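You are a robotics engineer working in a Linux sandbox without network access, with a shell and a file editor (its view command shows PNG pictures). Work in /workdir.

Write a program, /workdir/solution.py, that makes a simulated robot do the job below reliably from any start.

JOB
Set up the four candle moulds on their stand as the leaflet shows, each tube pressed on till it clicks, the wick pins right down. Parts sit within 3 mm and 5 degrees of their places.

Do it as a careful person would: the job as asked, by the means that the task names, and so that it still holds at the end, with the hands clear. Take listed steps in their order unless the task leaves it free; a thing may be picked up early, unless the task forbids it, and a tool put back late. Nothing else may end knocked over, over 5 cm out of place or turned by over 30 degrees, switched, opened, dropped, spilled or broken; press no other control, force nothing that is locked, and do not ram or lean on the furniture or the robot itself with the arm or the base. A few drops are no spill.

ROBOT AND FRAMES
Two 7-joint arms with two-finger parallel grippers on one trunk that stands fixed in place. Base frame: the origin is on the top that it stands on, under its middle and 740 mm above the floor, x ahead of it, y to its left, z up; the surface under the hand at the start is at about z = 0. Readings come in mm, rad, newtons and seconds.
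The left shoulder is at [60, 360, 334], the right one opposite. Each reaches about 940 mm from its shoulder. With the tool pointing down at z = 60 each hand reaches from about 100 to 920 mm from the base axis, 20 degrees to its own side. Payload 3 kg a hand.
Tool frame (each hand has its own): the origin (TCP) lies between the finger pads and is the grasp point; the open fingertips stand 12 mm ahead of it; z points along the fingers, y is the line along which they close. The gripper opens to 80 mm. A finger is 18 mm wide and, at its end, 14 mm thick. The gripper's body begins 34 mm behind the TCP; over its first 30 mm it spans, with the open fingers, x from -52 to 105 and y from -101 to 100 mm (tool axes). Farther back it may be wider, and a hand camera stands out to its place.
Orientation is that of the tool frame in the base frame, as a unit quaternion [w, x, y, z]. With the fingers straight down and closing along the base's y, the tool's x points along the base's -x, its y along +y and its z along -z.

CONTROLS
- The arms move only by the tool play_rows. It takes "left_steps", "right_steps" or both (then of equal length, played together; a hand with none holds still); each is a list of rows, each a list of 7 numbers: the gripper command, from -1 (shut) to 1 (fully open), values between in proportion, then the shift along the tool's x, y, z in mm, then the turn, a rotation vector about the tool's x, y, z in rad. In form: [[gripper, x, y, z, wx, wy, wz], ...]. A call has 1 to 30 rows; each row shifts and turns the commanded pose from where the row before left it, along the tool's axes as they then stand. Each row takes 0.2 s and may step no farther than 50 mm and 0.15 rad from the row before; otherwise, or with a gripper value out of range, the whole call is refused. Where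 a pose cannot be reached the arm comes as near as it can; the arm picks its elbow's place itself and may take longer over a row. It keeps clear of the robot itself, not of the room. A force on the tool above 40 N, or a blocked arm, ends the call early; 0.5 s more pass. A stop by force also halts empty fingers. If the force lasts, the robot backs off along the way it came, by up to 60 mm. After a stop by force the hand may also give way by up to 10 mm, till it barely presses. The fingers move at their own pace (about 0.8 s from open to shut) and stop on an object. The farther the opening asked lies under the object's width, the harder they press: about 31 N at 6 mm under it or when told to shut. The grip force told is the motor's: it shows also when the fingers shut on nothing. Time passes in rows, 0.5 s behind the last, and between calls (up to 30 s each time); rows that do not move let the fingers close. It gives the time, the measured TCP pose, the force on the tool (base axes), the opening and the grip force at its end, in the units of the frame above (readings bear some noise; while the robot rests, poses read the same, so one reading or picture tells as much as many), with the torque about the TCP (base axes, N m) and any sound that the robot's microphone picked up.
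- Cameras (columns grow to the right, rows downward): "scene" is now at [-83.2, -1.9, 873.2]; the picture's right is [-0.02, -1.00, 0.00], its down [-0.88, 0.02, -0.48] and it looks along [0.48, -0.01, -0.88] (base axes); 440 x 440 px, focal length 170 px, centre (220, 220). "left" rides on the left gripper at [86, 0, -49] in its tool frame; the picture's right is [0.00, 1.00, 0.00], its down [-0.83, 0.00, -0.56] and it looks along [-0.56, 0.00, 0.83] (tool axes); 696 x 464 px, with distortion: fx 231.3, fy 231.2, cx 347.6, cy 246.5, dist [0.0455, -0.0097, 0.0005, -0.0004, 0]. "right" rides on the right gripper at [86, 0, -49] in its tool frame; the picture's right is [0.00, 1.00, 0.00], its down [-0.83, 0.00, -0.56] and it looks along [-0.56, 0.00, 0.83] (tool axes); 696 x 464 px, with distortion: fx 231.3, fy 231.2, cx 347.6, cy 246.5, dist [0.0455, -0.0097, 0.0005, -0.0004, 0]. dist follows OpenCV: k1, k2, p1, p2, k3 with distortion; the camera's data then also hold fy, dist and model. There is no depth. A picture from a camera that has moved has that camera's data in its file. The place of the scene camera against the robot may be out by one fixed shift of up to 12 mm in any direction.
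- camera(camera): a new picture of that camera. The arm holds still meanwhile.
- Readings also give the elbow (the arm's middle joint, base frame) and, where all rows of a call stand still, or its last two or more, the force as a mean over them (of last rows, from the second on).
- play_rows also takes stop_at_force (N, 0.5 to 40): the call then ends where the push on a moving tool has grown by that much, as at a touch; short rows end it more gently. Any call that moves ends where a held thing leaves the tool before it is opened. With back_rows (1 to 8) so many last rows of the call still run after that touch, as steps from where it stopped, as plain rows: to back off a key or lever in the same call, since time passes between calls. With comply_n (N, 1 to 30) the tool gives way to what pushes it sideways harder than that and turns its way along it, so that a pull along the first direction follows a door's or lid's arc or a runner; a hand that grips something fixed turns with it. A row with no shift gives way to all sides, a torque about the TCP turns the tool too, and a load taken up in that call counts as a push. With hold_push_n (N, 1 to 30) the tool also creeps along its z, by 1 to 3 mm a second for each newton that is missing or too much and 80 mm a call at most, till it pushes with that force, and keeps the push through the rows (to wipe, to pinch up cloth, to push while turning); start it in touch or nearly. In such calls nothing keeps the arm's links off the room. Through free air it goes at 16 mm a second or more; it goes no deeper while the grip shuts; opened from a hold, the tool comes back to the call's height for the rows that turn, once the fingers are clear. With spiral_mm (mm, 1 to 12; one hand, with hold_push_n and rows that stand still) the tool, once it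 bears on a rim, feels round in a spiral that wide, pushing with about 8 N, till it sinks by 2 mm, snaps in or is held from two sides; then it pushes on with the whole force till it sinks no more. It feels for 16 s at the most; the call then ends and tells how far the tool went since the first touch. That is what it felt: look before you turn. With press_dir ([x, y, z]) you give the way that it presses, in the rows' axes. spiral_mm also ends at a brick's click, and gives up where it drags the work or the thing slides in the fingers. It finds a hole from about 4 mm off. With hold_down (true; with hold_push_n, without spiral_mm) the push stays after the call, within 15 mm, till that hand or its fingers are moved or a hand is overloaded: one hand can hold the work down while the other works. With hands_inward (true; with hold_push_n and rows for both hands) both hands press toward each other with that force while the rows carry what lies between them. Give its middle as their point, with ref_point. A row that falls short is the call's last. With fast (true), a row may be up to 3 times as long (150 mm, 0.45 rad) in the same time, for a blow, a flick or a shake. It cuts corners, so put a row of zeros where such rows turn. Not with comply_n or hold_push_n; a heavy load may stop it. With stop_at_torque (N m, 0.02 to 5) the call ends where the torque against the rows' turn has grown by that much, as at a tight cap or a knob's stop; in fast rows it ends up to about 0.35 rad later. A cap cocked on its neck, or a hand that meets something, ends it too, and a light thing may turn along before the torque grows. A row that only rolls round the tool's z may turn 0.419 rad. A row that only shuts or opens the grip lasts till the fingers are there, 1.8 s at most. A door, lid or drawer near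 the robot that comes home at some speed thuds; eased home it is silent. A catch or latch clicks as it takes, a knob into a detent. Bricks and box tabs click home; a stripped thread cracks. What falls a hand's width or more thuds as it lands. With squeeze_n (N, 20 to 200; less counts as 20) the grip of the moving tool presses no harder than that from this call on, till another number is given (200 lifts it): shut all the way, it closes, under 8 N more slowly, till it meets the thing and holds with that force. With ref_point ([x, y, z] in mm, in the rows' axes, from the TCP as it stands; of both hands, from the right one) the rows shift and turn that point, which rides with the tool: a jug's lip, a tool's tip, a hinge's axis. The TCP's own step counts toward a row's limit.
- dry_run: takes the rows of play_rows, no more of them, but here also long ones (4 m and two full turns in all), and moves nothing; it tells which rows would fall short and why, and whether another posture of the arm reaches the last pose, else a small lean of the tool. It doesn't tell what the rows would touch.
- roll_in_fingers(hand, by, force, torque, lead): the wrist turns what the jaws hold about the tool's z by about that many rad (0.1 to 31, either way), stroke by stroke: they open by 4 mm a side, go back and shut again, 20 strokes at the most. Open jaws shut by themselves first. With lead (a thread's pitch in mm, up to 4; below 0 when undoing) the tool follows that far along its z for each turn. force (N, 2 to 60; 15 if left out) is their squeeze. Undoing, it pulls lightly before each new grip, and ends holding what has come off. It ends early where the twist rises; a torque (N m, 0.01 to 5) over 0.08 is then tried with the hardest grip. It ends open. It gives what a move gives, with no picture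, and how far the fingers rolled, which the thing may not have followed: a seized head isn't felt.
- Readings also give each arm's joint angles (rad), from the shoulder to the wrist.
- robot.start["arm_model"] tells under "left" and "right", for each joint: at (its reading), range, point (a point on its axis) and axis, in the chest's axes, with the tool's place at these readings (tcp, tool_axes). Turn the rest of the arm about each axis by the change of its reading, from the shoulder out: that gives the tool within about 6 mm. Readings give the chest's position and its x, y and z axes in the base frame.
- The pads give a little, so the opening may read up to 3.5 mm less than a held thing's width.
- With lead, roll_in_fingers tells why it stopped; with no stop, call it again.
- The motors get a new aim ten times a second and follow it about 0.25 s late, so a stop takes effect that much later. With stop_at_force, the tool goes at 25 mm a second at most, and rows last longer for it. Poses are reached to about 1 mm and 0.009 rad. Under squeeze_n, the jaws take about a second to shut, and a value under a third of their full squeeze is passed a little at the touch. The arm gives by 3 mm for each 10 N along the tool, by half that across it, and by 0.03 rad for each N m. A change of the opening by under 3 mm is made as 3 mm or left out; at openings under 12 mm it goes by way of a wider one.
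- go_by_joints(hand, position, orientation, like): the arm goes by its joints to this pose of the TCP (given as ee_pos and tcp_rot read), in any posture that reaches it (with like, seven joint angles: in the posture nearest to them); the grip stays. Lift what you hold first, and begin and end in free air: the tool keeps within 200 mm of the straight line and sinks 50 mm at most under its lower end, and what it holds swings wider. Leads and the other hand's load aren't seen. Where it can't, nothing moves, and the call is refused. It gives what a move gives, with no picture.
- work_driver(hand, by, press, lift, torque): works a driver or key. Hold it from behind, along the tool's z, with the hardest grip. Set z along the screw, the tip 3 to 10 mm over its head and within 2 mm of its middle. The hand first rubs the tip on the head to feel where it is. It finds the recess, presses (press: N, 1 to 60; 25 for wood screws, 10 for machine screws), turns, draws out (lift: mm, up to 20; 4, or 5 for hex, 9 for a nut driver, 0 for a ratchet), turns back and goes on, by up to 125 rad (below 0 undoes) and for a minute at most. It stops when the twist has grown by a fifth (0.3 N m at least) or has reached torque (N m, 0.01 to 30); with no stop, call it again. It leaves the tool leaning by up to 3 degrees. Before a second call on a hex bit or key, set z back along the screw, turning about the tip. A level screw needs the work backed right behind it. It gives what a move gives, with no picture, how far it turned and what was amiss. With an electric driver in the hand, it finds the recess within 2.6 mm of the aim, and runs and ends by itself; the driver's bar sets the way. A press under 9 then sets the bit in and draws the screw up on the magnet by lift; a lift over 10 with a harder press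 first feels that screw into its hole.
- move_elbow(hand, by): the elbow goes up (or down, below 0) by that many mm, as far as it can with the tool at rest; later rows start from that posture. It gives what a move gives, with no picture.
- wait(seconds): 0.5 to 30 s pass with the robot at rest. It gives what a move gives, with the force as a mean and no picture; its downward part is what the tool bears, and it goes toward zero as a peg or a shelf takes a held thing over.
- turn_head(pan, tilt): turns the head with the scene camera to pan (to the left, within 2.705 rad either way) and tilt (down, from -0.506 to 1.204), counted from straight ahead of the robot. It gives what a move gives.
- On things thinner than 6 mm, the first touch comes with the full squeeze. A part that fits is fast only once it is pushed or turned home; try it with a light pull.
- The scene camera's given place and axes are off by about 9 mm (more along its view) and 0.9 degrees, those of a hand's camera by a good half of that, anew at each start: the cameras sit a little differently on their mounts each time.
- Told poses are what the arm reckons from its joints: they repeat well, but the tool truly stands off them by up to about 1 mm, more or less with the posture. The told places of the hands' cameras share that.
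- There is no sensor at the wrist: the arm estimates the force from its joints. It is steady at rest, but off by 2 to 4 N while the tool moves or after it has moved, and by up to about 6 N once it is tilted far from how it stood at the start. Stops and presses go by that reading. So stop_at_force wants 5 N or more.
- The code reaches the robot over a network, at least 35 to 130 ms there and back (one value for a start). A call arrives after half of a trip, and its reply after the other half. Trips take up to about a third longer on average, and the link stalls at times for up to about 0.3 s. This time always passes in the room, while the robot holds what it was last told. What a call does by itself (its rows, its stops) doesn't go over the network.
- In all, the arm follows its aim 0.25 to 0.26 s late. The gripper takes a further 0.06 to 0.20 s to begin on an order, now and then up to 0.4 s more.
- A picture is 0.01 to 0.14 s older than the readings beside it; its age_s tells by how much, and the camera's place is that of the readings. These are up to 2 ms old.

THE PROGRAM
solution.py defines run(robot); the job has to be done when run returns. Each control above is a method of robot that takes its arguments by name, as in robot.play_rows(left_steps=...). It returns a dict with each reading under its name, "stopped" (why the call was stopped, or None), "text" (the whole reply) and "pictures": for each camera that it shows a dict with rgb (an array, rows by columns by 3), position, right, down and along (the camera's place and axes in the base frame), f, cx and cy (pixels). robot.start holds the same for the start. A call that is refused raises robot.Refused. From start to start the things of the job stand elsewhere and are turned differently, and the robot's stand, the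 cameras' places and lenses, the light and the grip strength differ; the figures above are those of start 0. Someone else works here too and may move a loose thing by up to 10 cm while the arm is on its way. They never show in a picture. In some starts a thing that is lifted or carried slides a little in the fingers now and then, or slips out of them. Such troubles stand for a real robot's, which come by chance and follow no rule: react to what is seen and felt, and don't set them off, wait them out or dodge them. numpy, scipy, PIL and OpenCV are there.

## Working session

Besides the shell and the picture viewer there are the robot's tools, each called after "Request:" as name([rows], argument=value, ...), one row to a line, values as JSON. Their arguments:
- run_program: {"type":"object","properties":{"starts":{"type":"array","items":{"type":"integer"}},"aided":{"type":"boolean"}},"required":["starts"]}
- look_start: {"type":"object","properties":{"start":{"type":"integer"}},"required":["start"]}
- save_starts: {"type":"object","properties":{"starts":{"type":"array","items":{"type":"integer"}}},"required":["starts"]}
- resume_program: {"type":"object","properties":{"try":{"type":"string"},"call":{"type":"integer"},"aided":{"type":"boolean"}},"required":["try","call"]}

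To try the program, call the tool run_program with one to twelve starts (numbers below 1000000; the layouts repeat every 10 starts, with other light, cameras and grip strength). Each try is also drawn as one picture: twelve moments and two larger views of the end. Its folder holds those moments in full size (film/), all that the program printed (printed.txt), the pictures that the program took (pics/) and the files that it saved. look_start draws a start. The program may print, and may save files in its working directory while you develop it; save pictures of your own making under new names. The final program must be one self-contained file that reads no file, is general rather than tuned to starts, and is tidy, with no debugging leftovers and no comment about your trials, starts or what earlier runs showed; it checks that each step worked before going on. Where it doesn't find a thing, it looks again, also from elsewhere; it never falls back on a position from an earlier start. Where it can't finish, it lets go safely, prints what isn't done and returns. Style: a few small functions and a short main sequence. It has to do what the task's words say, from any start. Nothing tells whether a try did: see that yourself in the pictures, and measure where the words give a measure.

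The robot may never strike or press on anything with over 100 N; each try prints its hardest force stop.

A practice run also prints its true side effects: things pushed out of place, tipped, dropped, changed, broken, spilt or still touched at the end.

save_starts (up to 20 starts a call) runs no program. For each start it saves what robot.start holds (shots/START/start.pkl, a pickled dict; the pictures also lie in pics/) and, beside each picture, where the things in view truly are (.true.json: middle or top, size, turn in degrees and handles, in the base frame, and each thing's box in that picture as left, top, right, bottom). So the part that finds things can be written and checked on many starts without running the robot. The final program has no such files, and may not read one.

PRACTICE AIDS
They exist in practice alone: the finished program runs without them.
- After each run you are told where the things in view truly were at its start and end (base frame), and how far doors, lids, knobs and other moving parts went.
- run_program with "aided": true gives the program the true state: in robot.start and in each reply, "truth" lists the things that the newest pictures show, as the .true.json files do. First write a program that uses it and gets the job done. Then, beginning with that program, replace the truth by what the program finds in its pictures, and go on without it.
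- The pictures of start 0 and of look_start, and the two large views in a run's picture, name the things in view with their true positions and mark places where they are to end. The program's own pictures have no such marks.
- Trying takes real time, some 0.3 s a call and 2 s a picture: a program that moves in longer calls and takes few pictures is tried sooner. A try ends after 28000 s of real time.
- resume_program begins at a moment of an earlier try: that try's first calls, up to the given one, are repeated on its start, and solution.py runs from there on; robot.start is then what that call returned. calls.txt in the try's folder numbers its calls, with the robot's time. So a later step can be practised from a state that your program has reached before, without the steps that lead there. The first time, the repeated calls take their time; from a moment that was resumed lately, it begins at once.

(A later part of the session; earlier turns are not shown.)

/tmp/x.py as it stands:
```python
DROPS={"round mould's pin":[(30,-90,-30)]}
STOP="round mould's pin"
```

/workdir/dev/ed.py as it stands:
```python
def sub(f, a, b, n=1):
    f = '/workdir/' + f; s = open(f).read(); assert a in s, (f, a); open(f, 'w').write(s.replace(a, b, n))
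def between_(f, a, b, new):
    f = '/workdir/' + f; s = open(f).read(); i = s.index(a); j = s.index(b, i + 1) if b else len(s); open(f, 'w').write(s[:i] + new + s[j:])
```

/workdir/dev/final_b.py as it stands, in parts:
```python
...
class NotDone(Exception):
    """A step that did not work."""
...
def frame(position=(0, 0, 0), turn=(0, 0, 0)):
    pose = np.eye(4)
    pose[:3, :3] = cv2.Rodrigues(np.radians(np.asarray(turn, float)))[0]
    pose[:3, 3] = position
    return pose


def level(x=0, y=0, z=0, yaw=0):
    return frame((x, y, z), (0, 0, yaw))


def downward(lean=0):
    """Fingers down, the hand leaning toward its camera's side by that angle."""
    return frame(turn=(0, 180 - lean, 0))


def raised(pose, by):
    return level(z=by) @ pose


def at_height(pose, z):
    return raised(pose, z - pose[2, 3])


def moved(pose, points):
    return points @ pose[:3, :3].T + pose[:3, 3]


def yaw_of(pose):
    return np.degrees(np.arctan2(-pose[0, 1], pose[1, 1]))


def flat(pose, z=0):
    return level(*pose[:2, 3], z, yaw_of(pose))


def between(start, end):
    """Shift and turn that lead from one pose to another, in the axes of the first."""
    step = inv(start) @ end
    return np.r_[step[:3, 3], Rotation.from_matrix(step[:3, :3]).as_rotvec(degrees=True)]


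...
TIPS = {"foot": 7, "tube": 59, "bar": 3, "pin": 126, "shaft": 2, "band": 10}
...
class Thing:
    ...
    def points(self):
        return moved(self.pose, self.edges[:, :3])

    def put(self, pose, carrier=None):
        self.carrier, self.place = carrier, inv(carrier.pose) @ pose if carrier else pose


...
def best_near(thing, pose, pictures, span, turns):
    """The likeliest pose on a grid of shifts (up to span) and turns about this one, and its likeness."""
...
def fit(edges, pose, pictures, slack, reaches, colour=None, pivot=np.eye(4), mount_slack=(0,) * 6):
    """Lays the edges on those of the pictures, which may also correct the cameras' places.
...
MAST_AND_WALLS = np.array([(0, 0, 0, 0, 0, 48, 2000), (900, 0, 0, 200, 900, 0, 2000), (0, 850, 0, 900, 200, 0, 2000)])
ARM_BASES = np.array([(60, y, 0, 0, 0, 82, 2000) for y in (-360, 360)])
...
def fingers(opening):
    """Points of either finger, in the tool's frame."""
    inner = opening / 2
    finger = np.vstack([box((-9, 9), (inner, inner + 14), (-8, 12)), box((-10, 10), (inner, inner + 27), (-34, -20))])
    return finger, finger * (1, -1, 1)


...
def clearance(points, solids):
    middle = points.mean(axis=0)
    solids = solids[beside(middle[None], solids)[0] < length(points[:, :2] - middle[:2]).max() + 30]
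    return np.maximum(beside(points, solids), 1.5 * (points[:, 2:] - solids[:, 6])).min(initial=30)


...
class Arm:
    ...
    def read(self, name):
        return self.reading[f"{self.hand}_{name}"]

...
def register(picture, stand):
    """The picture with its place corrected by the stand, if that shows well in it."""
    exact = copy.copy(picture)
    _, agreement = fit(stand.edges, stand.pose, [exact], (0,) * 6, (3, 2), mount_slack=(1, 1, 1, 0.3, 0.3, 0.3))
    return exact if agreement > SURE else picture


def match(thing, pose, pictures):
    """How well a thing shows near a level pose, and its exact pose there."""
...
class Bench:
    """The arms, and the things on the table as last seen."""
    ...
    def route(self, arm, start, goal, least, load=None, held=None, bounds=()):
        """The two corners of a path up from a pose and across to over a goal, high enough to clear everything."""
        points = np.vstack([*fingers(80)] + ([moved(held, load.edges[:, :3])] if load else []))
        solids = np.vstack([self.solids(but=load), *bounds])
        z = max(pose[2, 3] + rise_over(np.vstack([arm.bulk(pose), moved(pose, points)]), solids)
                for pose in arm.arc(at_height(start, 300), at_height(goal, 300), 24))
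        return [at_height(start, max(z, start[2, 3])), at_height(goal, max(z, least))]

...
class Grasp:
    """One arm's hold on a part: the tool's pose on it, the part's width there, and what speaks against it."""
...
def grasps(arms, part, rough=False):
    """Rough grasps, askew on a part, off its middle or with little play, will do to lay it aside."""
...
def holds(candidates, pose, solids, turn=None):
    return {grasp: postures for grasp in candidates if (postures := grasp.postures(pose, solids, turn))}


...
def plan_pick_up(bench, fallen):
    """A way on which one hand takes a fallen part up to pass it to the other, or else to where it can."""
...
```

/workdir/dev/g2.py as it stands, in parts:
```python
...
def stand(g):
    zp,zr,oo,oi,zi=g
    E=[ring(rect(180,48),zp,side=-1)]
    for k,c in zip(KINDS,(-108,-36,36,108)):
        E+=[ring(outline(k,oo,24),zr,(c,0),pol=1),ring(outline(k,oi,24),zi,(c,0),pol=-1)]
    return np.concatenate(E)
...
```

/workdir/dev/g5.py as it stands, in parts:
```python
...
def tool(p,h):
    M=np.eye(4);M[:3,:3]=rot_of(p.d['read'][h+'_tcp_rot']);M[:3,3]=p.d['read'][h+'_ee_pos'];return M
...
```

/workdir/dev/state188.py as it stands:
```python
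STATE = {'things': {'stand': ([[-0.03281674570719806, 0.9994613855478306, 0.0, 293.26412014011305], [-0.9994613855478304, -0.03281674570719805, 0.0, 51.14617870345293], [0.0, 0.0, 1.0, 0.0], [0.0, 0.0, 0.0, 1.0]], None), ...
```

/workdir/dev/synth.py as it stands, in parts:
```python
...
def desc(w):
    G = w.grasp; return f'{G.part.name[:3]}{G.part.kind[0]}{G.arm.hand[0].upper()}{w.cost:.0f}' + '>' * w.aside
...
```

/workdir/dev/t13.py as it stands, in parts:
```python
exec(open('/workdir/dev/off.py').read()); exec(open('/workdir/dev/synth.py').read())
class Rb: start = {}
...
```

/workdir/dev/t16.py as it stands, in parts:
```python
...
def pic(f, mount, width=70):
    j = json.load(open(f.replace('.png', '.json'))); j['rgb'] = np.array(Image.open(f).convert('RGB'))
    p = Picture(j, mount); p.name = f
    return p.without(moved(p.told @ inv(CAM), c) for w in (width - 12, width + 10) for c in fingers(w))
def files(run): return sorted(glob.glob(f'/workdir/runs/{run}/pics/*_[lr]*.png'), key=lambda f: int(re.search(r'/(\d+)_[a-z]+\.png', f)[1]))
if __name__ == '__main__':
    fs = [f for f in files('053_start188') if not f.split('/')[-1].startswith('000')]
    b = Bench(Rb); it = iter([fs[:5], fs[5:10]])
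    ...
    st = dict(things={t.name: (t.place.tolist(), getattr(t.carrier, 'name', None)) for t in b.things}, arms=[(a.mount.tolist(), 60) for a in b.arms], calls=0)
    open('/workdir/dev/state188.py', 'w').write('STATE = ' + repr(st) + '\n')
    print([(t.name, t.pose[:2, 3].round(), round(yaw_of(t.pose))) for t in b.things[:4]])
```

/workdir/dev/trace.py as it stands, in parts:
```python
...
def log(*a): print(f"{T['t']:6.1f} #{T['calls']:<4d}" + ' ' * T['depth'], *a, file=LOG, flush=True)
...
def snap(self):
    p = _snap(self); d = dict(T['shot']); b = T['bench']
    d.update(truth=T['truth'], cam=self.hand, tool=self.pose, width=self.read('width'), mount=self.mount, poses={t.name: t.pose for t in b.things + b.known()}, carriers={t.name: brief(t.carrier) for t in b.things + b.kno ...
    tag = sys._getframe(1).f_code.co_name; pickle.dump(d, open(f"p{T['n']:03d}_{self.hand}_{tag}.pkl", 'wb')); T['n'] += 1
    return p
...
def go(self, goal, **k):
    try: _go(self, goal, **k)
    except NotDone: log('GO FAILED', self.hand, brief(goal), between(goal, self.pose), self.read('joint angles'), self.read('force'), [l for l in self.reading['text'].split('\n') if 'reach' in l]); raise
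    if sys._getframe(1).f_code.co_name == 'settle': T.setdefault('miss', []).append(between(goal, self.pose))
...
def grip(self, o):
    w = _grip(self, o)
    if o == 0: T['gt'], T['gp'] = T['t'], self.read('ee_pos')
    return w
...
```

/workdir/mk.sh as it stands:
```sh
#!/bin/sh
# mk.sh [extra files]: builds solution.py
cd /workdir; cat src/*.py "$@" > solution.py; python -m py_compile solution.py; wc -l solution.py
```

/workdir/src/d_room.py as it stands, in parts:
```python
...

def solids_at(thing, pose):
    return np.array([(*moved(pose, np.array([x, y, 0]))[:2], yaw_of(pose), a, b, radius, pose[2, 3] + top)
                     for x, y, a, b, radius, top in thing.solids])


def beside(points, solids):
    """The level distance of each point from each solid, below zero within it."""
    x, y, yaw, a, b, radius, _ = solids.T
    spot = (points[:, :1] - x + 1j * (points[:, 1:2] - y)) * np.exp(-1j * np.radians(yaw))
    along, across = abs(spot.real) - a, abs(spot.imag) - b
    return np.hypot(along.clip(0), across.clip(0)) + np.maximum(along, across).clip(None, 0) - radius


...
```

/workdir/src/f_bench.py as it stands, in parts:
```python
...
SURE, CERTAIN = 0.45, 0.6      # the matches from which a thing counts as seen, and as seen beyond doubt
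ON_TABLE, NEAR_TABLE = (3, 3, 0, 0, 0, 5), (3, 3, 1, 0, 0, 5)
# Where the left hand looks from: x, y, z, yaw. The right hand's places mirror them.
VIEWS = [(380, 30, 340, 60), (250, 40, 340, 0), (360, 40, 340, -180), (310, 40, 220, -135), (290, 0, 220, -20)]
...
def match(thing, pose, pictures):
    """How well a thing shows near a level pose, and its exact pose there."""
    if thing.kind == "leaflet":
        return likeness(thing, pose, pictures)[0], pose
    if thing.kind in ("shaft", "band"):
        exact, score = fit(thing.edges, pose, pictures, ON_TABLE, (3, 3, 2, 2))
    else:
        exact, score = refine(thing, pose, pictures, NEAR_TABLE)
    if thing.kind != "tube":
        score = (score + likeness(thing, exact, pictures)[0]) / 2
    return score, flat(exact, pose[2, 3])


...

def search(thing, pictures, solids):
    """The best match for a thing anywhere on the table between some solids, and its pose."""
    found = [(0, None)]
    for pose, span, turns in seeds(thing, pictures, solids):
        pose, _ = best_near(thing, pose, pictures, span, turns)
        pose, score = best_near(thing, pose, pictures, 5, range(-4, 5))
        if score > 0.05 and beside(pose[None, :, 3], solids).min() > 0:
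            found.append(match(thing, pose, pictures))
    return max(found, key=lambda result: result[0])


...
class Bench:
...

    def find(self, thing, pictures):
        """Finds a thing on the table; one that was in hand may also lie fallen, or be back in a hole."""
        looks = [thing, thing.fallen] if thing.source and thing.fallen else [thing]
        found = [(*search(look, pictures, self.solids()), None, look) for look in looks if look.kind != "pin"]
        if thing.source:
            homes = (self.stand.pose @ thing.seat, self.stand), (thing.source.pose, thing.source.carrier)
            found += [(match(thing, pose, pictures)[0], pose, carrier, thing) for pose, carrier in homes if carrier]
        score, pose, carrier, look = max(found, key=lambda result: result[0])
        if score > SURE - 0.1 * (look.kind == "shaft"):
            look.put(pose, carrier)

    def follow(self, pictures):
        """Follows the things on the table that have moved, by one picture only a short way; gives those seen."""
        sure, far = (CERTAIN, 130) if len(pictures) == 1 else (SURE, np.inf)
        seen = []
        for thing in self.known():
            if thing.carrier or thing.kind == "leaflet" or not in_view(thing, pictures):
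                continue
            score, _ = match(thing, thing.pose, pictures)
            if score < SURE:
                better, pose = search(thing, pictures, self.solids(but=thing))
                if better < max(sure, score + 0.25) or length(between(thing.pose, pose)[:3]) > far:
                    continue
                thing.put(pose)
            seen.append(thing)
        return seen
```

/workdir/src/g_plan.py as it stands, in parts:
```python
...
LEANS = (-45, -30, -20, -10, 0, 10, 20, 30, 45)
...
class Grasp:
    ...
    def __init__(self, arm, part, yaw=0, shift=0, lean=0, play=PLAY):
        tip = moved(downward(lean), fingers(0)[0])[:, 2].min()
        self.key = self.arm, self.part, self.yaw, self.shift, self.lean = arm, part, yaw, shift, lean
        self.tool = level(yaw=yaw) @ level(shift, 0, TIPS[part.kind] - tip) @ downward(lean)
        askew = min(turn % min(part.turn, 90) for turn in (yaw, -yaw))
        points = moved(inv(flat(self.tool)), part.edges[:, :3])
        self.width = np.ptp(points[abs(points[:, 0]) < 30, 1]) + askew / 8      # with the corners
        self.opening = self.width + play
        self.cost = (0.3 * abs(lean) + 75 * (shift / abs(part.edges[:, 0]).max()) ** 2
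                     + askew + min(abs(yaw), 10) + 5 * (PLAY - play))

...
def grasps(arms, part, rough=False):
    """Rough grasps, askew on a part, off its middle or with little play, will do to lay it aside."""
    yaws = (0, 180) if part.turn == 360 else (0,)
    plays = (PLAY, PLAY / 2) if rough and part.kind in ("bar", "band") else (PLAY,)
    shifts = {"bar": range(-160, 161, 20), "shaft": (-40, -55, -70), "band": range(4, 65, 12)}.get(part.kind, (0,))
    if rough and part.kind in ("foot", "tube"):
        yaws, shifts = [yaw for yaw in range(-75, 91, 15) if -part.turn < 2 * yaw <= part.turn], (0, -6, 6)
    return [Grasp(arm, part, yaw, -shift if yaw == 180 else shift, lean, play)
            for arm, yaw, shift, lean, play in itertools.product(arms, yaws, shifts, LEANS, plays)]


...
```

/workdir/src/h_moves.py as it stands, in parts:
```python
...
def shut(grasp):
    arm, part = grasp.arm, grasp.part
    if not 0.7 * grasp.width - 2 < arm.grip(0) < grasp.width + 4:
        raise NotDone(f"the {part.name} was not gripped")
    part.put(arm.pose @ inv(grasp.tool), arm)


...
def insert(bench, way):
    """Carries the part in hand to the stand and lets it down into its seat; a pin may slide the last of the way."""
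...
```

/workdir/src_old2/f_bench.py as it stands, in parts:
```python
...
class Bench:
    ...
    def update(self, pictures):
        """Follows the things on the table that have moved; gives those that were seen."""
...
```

```bash
cd /workdir; cat > dev/t17.py <<'E'
exec(open('/workdir/dev/t16.py').read().split("if __name__")[0]); exec(open('/workdir/dev/state188.py').read()); exec(open('/workdir/dev/synth.py').read())
def bench188():
    b = Bench(Rb); by = {t.name: t for t in b.things}
    for k, (place, c) in STATE['things'].items(): by[k].place, by[k].carrier = np.array(place), by.get(c)
    for a, (m, o) in zip(b.arms, STATE['arms']): a.mount = np.array(m)
    t = b.tubes[2]; t.source = copy.copy(t); t.put(None)
    fs = [f for f in files('053_start188') if 440 < int(f.split('/')[-1].split('_')[0]) < 495]
    return b, t, [register(pic(f, b.arms['right' in f].mount), b.stand) for f in fs]
if __name__ == '__main__':
    b, t, pics = bench188(); f = t.fallen
    pose = level(253, -19, 0, 135); P = (3, 3, 8, 0, 8, 5)
    print(best_near(f, pose, pics, 25, range(-20, 21, 10))[1])
    pose, _ = fit(f.outline, pose, pics, P, (8, 4), f.colour); print(between(level(253, -19, 0, 135), pose), _)
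    pose, _ = fit(f.edges, pose, pics, P, (4, 3, 2)); print(between(level(253, -19, 0, 135), pose), _, match(f, pose, pics)[0], moved(pose, np.array([34, 0, 22.])))
    f.put(pose); t0 = time.time()
    solids = np.vstack([b.solids(but=f), MAST_AND_WALLS, ARM_BASES])
    H = holds(grasps(b.arms, f, True), pose, solids); print(len(H), [(g.arm.hand[0], *g.key[2:], round(p[0][0])) for g, p in H.items()][:20])
    w = plan_pick_up(b, f); print(w and (desc(w), w.grasp.key[2:]), time.time() - t0)
E
OMP_NUM_THREADS=1 python dev/t17.py
```

```text
0.5721093215246996
[-1.3   1.32 14.42  0.    6.82 -1.48] 0.6361256544502618
[-3.28  0.99 14.25  0.07  9.72 -0.99] 0.6752941176470588 0.795965760627232 [228.75   4.76  30.19]
0 []
None 1.606942892074585
```

```bash
cd /workdir; cat > dev/t18.py <<'E'
exec(open('/workdir/dev/t17.py').read().split("if __name__ == '__main__':\n    b, t, pics")[0])
b, t, pics = bench188(); f = t.fallen
pose = level(253, -19, 0, 135) @ frame((-3.28, 0.99, 14.25), (0, 9.72, -1)); f.put(pose)
solids = np.vstack([b.solids(but=f), MAST_AND_WALLS, ARM_BASES]); out = []
for tip in (10, 16, 22):
  TIPS['band'] = tip
  for arm, yaw, shift, lean in itertools.product(b.arms, (0, 180, 15, -15, 165, 195, 30, -30, 150, 210), range(4, 72, 6), (-60, -45, -30, -15, 0, 15, 30, 45, 60)):
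    g = Grasp(arm, f, 0, 0, lean, 7); tool = pose @ level(shift, 0, 0, yaw) @ g.tool
    ease = min(arm.ease(at_height(tool, z)) for z in (tool[2, 3], 125, 300))
    if ease < 0: continue
    bulk = arm.bulk(tool); room = min(clearance(bulk, solids), bulk[:, 2].min())
    a = np.radians(yaw); op = 51 / abs(np.cos(a)) + 18 * abs(np.tan(a)) + 7
    gap = clearance(moved(tool, np.vstack(fingers(op))), solids)
    out.append((round(min(room - 4, gap - 2), 1), tip, arm.hand[0], yaw, shift, lean, round(ease), round(room, 1), round(gap, 1)))
for tip in (10, 16, 22):
    print(tip, [o for o in sorted(out, reverse=True) if o[1] == tip][:3]); print('  square', [o for o in sorted(out, reverse=True) if o[1] == tip and o[3] % 180 == 0][:2])
E
OMP_NUM_THREADS=1 python dev/t18.py | sed 's/np.float64//g'
```

```text
10 [((5.9), 10, 'l', 210, 46, 15, 23, (15.4), (7.9)), ((5.9), 10, 'l', 30, 46, -15, 23, (18.2), (7.9)), ((4.9), 10, 'l', 210, 40, 15, 28, (13.9), (6.9))]
  square [((-5.9), 10, 'r', 180, 22, -45, 46, (-0.6), (-3.9)), ((-5.9), 10, 'l', 180, 22, -45, 175, (-0.6), (-3.9))]
16 [((12.2), 16, 'l', 30, 46, -15, 22, (19.0), (14.2)), ((12.0), 16, 'l', 210, 52, 15, 17, (16.9), (14.0)), ((12.0), 16, 'l', 30, 52, -15, 17, (23.9), (14.0))]
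  square [((-5.0), 16, 'r', 180, 22, -45, 46, (-1.0), (-0.2)), ((-5.0), 16, 'l', 180, 22, -45, 175, (-1.0), (-0.2))]
22 [((18.2), 22, 'l', 30, 64, -15, 6, (30.0), (20.2)), ((18.1), 22, 'l', 30, 58, -15, 11, (30.0), (20.1)), ((18.1), 22, 'l', 30, 52, -15, 16, (24.8), (20.1))]
  square [((-4.1), 22, 'r', 180, 4, -30, 36, (3.4), (-2.1)), ((-4.1), 22, 'r', 0, 4, 30, 75, (3.4), (-2.1))]
```

```bash
cd /workdir; cp -r src src_old6; python - <<'E'
import sys; sys.path.insert(0,'dev')
from ed import *
F='src/f_bench.py'
sub(F,'ON_TABLE, NEAR_TABLE = (3, 3, 0, 0, 0, 5), (3, 3, 1, 0, 0, 5)\n',
 'ON_TABLE, NEAR_TABLE, PROPPED = (3, 3, 0, 0, 0, 5), (3, 3, 1, 0, 0, 5), (3, 3, 8, 4, 8, 5)\nLOW = 16                       # a fallen part may lie propped on what is no higher than this\n')
sub(F,'"""How well a thing shows near a level pose, and its exact pose there."""','"""How well a thing shows near a pose, and its exact pose there at the same height and tilt."""')
sub(F,'return score, flat(exact, pose[2, 3])','return score, pose @ flat(inv(pose) @ exact)')
sub(F,'''def search(thing, pictures, solids):
    """The best match for a thing anywhere on the table between some solids, and its pose."""
    found = [(0, None)]
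''','''def search(thing, pictures, solids, propped=False):
    """The best match for a thing anywhere on the table between some solids, or propped on low ones, and its pose."""
    found, solids = [(0, None)], solids[solids[:, 6] > LOW] if propped else solids
''')
sub(F,'''            found.append(match(thing, pose, pictures))''','''            if propped:
                pose, _ = fit(thing.outline, pose, pictures, PROPPED, (8, 4), thing.colour)
                pose, _ = fit(thing.edges, pose, pictures, PROPPED, (4, 3, 2))
            found.append(match(thing, pose, pictures))''')
s=open(F).read(); a=s.index('    def find(self'); b=s.index('    def follow(self')
s=s[:a]+'''    def find(self, thing, pictures, propped=False):
        """Finds a thing on the table; one that was in hand may also lie fallen, be back in a hole, or be propped."""
        looks = [thing, thing.fallen] if thing.source and thing.fallen else [thing]
        found = [(*search(look, pictures, self.solids(), propped), None, look) for look in looks if look.kind != "pin"]
        if thing.source:
            homes = (self.stand.pose @ thing.seat, self.stand), (thing.source.pose, thing.source.carrier)
            found += [(match(thing, pose, pictures)[0], pose, carrier, thing) for pose, carrier in homes if carrier]
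        score, pose, carrier, look = max(found, key=lambda result: result[0])
        if score > SURE - 0.1 * (look.kind == "shaft"):
            look.put(pose, carrier)
        elif thing.source and not propped:
            self.find(thing, pictures, propped=True)

'''+s[b:]
open(F,'w').write(s)
G='src/g_plan.py'
sub(G,'''        self.tool = level(yaw=yaw) @ level(shift, 0, TIPS[part.kind] - tip) @ downward(lean)
''','''        spot = level(shift, yaw=yaw) if part.turn == 360 else level(yaw=yaw) @ level(shift)
        self.tool = raised(spot, TIPS[part.kind] - tip) @ downward(lean)
''')
sub(G,'''        self.width = np.ptp(points[abs(points[:, 0]) < 30, 1]) + askew / 8      # with the corners
''','''        gripped = abs(points[:, 0]) < (9 if part.kind == "band" and askew else 30)
        self.width = np.ptp(points[gripped, 1]) + askew / 8      # with the corners
''')
sub(G,'''    return [Grasp(arm, part, yaw, -shift if yaw == 180 else shift, lean, play)
            for arm, yaw, shift, lean, play in itertools.product(arms, yaws, shifts, LEANS, plays)]
''','''    if rough and part.kind == "band":
        yaws = [yaw + askew for yaw in yaws for askew in (0, -25, 25)]
    return [Grasp(arm, part, *hold) for arm, *hold in itertools.product(arms, yaws, shifts, LEANS, plays)]
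''')
sub('src/h_moves.py','0.7 * grasp.width - 2','0.65 * grasp.width - 2')
E
cat > dev/t19.py <<'E'
exec(open('/workdir/dev/t17.py').read().split("if __name__ == '__main__':\n    b, t, pics")[0])
for tube in Bench(Rb).tubes:
    print(tube.name, {(y, s): round(Grasp(Bench(Rb).arms[0], tube.fallen, y, s).width) for y in (0, 25) for s in (4, 16, 40, 64)})
b, t, pics = bench188(); f = t.fallen; t0 = time.time()
b.find(t, pics); print(t.pose, f.pose is not None and moved(f.pose, np.array([34, 0, 22.])), between(flat(f.pose), f.pose), time.time() - t0)
w = plan_pick_up(b, f); print(w and (desc(w), w.grasp.key[2:], w.grasp.opening, w.goal[:2, 3]), time.time() - t0)
E
OMP_NUM_THREADS=1 python dev/t19.py
```

```text
round tube {(0, 4): 48, (0, 16): 48, (0, 40): 48, (0, 64): 48, (25, 4): 57, (25, 16): 61, (25, 40): 63, (25, 64): 57}
square tube {(0, 4): 42, (0, 16): 42, (0, 40): 42, (0, 64): 42, (25, 4): 50, (25, 16): 56, (25, 40): 54, (25, 64): 52}
hexagonal tube {(0, 4): 50, (0, 16): 50, (0, 40): 50, (0, 64): 50, (25, 4): 61, (25, 16): 64, (25, 40): 66, (25, 64): 60}
oval tube {(0, 4): 54, (0, 16): 54, (0, 40): 54, (0, 64): 54, (25, 4): 63, (25, 16): 67, (25, 40): 69, (25, 64): 62}
None [228.8    4.88  30.36] [ 0.    0.   14.32  0.85  9.56  0.07] 1.8876559734344482
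None 4.1279823780059814
```

```bash
cd /workdir; sed -i 's/for askew in (0, -25, 25)/for askew in (0, -30, 30)/' src/g_plan.py; sed -i 's/for y in (0, 25)/for y in (0, 30)/' dev/t19.py; cat >> dev/t19.py <<'E'
solids = np.vstack([b.solids(but=f), MAST_AND_WALLS, ARM_BASES])
H = holds(grasps(b.arms, f, True), f.pose, solids); print(len(H), [(g.arm.hand[0], *g.key[2:], round(g.opening), round(p[0][0])) for g, p in H.items()][:14])
for g, p in list(H.items())[:6]:
    take = p[0][2] @ g.tool; print([round(c[2, 3]) for c in b.route(g.arm, g.arm.pose, take, 205, bounds=MAST_AND_WALLS)], end=' ')
E
OMP_NUM_THREADS=1 python dev/t19.py
```

```text
round tube {(0, 4): 48, (0, 16): 48, (0, 40): 48, (0, 64): 48, (30, 4): 58, (30, 16): 65, (30, 40): 65, (30, 64): 60}
square tube {(0, 4): 42, (0, 16): 42, (0, 40): 42, (0, 64): 42, (30, 4): 53, (30, 16): 58, (30, 40): 60, (30, 64): 53}
hexagonal tube {(0, 4): 50, (0, 16): 50, (0, 40): 50, (0, 64): 50, (30, 4): 62, (30, 16): 69, (30, 40): 67, (30, 64): 63}
oval tube {(0, 4): 54, (0, 16): 54, (0, 40): 54, (0, 64): 54, (30, 4): 64, (30, 16): 71, (30, 40): 75, (30, 64): 65}
None [228.8    4.88  30.36] [ 0.    0.   14.32  0.85  9.56  0.07] 2.010653257369995
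None 4.390045642852783
0 []
```

```bash
cd /workdir; python - <<'E'
s=open('src/d_room.py').read(); a=s.index('def solids_at'); b=s.index('def beside')
s=s[:a]+'''def solids_at(thing, pose):
    x, y, z = moved(pose, thing.solids[:, :3] * (1, 1, 0)).T
    return np.c_[x, y, np.full(len(x), yaw_of(pose)), thing.solids[:, 2:5], z + thing.solids[:, 5]]


'''+s[b:]
open('src/d_room.py','w').write(s)
E
OMP_NUM_THREADS=1 python dev/t19.py | tail -4
```

```text
None [228.8    4.88  30.36] [ 0.    0.   14.32  0.85  9.56  0.07] 1.8864433765411377
('falbR134>', (30, 52, 0), np.float64(82.14859943977591), array([440.,  80.])) 10.670222520828247
36 [('l', 30, 52, -10, 82, 39), ('l', 30, 52, -10, 75, 40), ('l', 30, 52, 0, 82, 34), ('l', 30, 52, 0, 75, 31), ('l', 30, 64, -20, 77, 49), ('l', 30, 64, -20, 70, 51), ('l', 30, 64, -10, 77, 41), ('l', 30, 64, -10, 70, 43), ('l', 30, 64, 0, 77, 38), ('l', 30, 64, 0, 70, 42), ('l', 30, 64, 10, 77, 35), ('l', 30, 64, 10, 70, 36), ('l', 210, 52, 0, 82, 34), ('l', 210, 52, 0, 75, 31)]
[540, 205] [540, 205] [540, 205] [540, 205] [540, 205] [540, 205] 
```

```bash
cd /workdir; echo "LOST = ['hexagonal tube']" > /tmp/x.py; ./mk.sh dev/trace.py dev/state188.py /tmp/x.py
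```

```text
1377 solution.py
```

Request:
resume_program(try="053_start188", call=1100, aided=true)

```text
start 188: the program ran to its end; ended at 1897 s after 463 calls; force stops 0; side effects: none; picture: runs/054_start188/film.png
truly, at the start (base frame, mm): candle mould stand middle [294.0, 51.0, 70.0], turned -92.0 degrees; round foot middle [363.0, 297.0, 13.0], turned -97.0 degrees; square foot middle [283.0, 329.0, 13.0], turned -59.0 degrees; hexagonal foot middle [371.0, 418.0, 13.0], turned -85.0 degrees; wick bar middle [170.0, 40.0, 7.0], turned -77.0 degrees; wick pin middle [447.0, 410.0, 77.0], turned -55.0 degrees; wick pin middle [470.0, 378.0, 77.0], turned -55.0 degrees; wick pin middle [493.0, 345.0, 77.0], turned -55.0 degrees; wick pin middle [516.0, 312.0, 77.0], turned -55.0 degrees; square tube middle [348.0, -299.0, 40.0], turned -69.0 degrees; hexagonal tube middle [196.0, -189.0, 40.0], turned -74.0 degrees; oval tube middle [305.0, -175.0, 40.0], turned -87.0 degrees; leaflet middle [573.0, -22.0, 133.0], turned -108.0 degrees; pin block middle [481.0, 360.0, 25.0], turned -55.0 degrees
truly, at the end (base frame, mm): candle mould stand middle [294.0, 51.0, 70.0], turned -92.0 degrees; round foot middle [298.0, 159.0, 24.0], turned -80.0 degrees; square foot middle [295.0, 87.0, 24.0], turned -92.0 degrees; hexagonal foot middle [293.0, 15.0, 24.0], turned -152.0 degrees; oval foot middle [291.0, -56.0, 24.0], turned -92.0 degrees; wick bar middle [294.0, 51.0, 129.0], turned -92.0 degrees; wick pin middle [293.0, 16.0, 83.0], turned -92.0 degrees; wick pin middle [291.0, -56.0, 83.0], turned -107.0 degrees; round tube middle [298.0, 159.0, 67.0], turned 180.0 degrees; square tube middle [295.0, 87.0, 67.0],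 turned -2.0 degrees; hexagonal tube middle [293.0, 15.0, 67.0], turned -32.0 degrees; oval tube middle [291.0, -56.0, 67.0], turned 88.0 degrees
All four moulds are set up.
```

```bash
cd /workdir; python dev/sum.py '054_*'; grep -E "FOUND|MOVED|carry_out|hand_over|grip .* 0 =>|RAISED|lower" runs/054_start188/log.txt | head -14 | cut -c1-175; cat dev/drop.py
```

```text
start188  falhT> falhTm falhT hextL ovatL wicbL roupL squpL hexpL ovapL | minag 0.53 worst 1.2 cpu 88.2 elb 458.1
1455.3 #60    FOUND fallen hexagonal tube's band [256.5 -20.5  14.5]@135.3 None [('0.00', 'hexag', 'None'), ('0.82', 'falle', 'None'), ('0.22', 'hexag', 'stand')]
1455.3 #119  carry_out  <fallen hexagonal tube's band left cost 133 lean -0 shift 40 askew 30 [224.5   8.7  29.1]@164.8 -> [411.7 108.3  22. ]@165.0 ASIDE>
1515.4 #133   grip left 0 => 52.80
1523.9 #139    lower => 4.10
1535.3 #147  carry_out  <fallen hexagonal tube's band right cost 16 lean -10 shift 4 askew -0 [436.9  82.6  23.4]@134.8 -> [ 410. -490.  540.]@-0.0>
1546.3 #155   MOVED fallen hexagonal tube's band [439.8  79.7   0. ]@134.8 -> [443.  109.9   0. ]@164.0 0.96
1546.3 #157  carry_out  <fallen hexagonal tube's band right cost 16 lean -10 shift 4 askew -0 [439.2 111.   23.4]@164.0 -> [ 410. -490.  540.]@-0.0>
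1558.1 #166   grip right 0 => 50.00
1559.4 #167   hand_over  right (0, 4, -10)
1586.4 #184    grip left 0 => 50.40
1603.9 #195   hand_over => left (90, 0, 0)
1623.7 #233    lower => -0.14
1625.8 #237  carry_out  <hexagonal tube left cost 17 lean -0 shift 0 askew -0 [440.3 239.8  71. ]@44.9 -> [292.1  15.2  98. ]@-91.9>
1637.0 #246   grip left 0 => 43.60

_take = take
def take(bench, way):
    if not _take(bench, way): return False
    arm, part = way.grasp.arm, way.grasp.part
    if DROPS.get(part.name):
        up, dx, dy, *tilt = DROPS[part.name].pop(0); log('DROP', part.name, up, dx, dy, tilt)
        arm.go(raised(arm.pose, up))
        arm.play(arm.rows([level(dx * t, dy * t) @ arm.pose @ frame(turn=(0, sum(tilt) * t, 0)) for t in np.linspace(0, 1, 13)]))
        arm.grip(80); arm.robot.wait(seconds=3); arm.snap(); arm.grip(0)
        log('TRUTH', [(t['name'], t['centre'], t['yaw'], t['tilt']) for t in T['truth'] or [] if t['tilt'] > 3 or t['name'] == part.name])
        raise NotDone('test drop')
    return True
```

```bash
cd /workdir; cat > dev/drop2.py <<'E'

_aim = aim
DROP = {}
def aim(bench, part, like):
    arm = part.carrier
    if not DROP:
        rng = np.random.default_rng(int(np.sum(arm.robot.start['pictures']['scene']['rgb'], dtype=np.int64)))
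        DROP.update(name=rng.choice(NAMES), shift=(*rng.uniform(-45, 45, 1), *rng.uniform(-20, 20, 1), rng.uniform(15, 60)), done=False)
        globals()['STOP'] = DROP['name']
    if part.name == DROP['name'] and not DROP['done']:
        DROP['done'] = True; dx, dy, up = DROP['shift']; log('DROP', part.name, np.array(DROP['shift']))
        arm.go(raised(arm.pose, up)); arm.go(level(dx, dy) @ arm.pose)
        arm.grip(arm.read('width') + 8); arm.robot.wait(seconds=3); arm.go(raised(arm.pose, 60)); arm.snap(); arm.grip(0)
        log('TRUTH', [(t['name'], t['centre'], t['yaw'], t['tilt']) for t in T['truth'] or [] if t['tilt'] > 3 and t['name'] != 'leaflet' or t['name'] == part.name])
        raise NotDone('test drop')
    return _aim(bench, part, like)
_set_up = set_up
def set_up(bench):
    T['rounds'] = T.get('rounds', 0) + 1
    if T['rounds'] > 3: raise SystemExit
    _set_up(bench)
E
echo "NAMES = ['round foot','square foot','hexagonal foot','oval foot','round tube','square tube','hexagonal tube']" > /tmp/x.py; ./mk.sh dev/trace.py dev/drop2.py /tmp/x.py
```

```text
1397 solution.py
```

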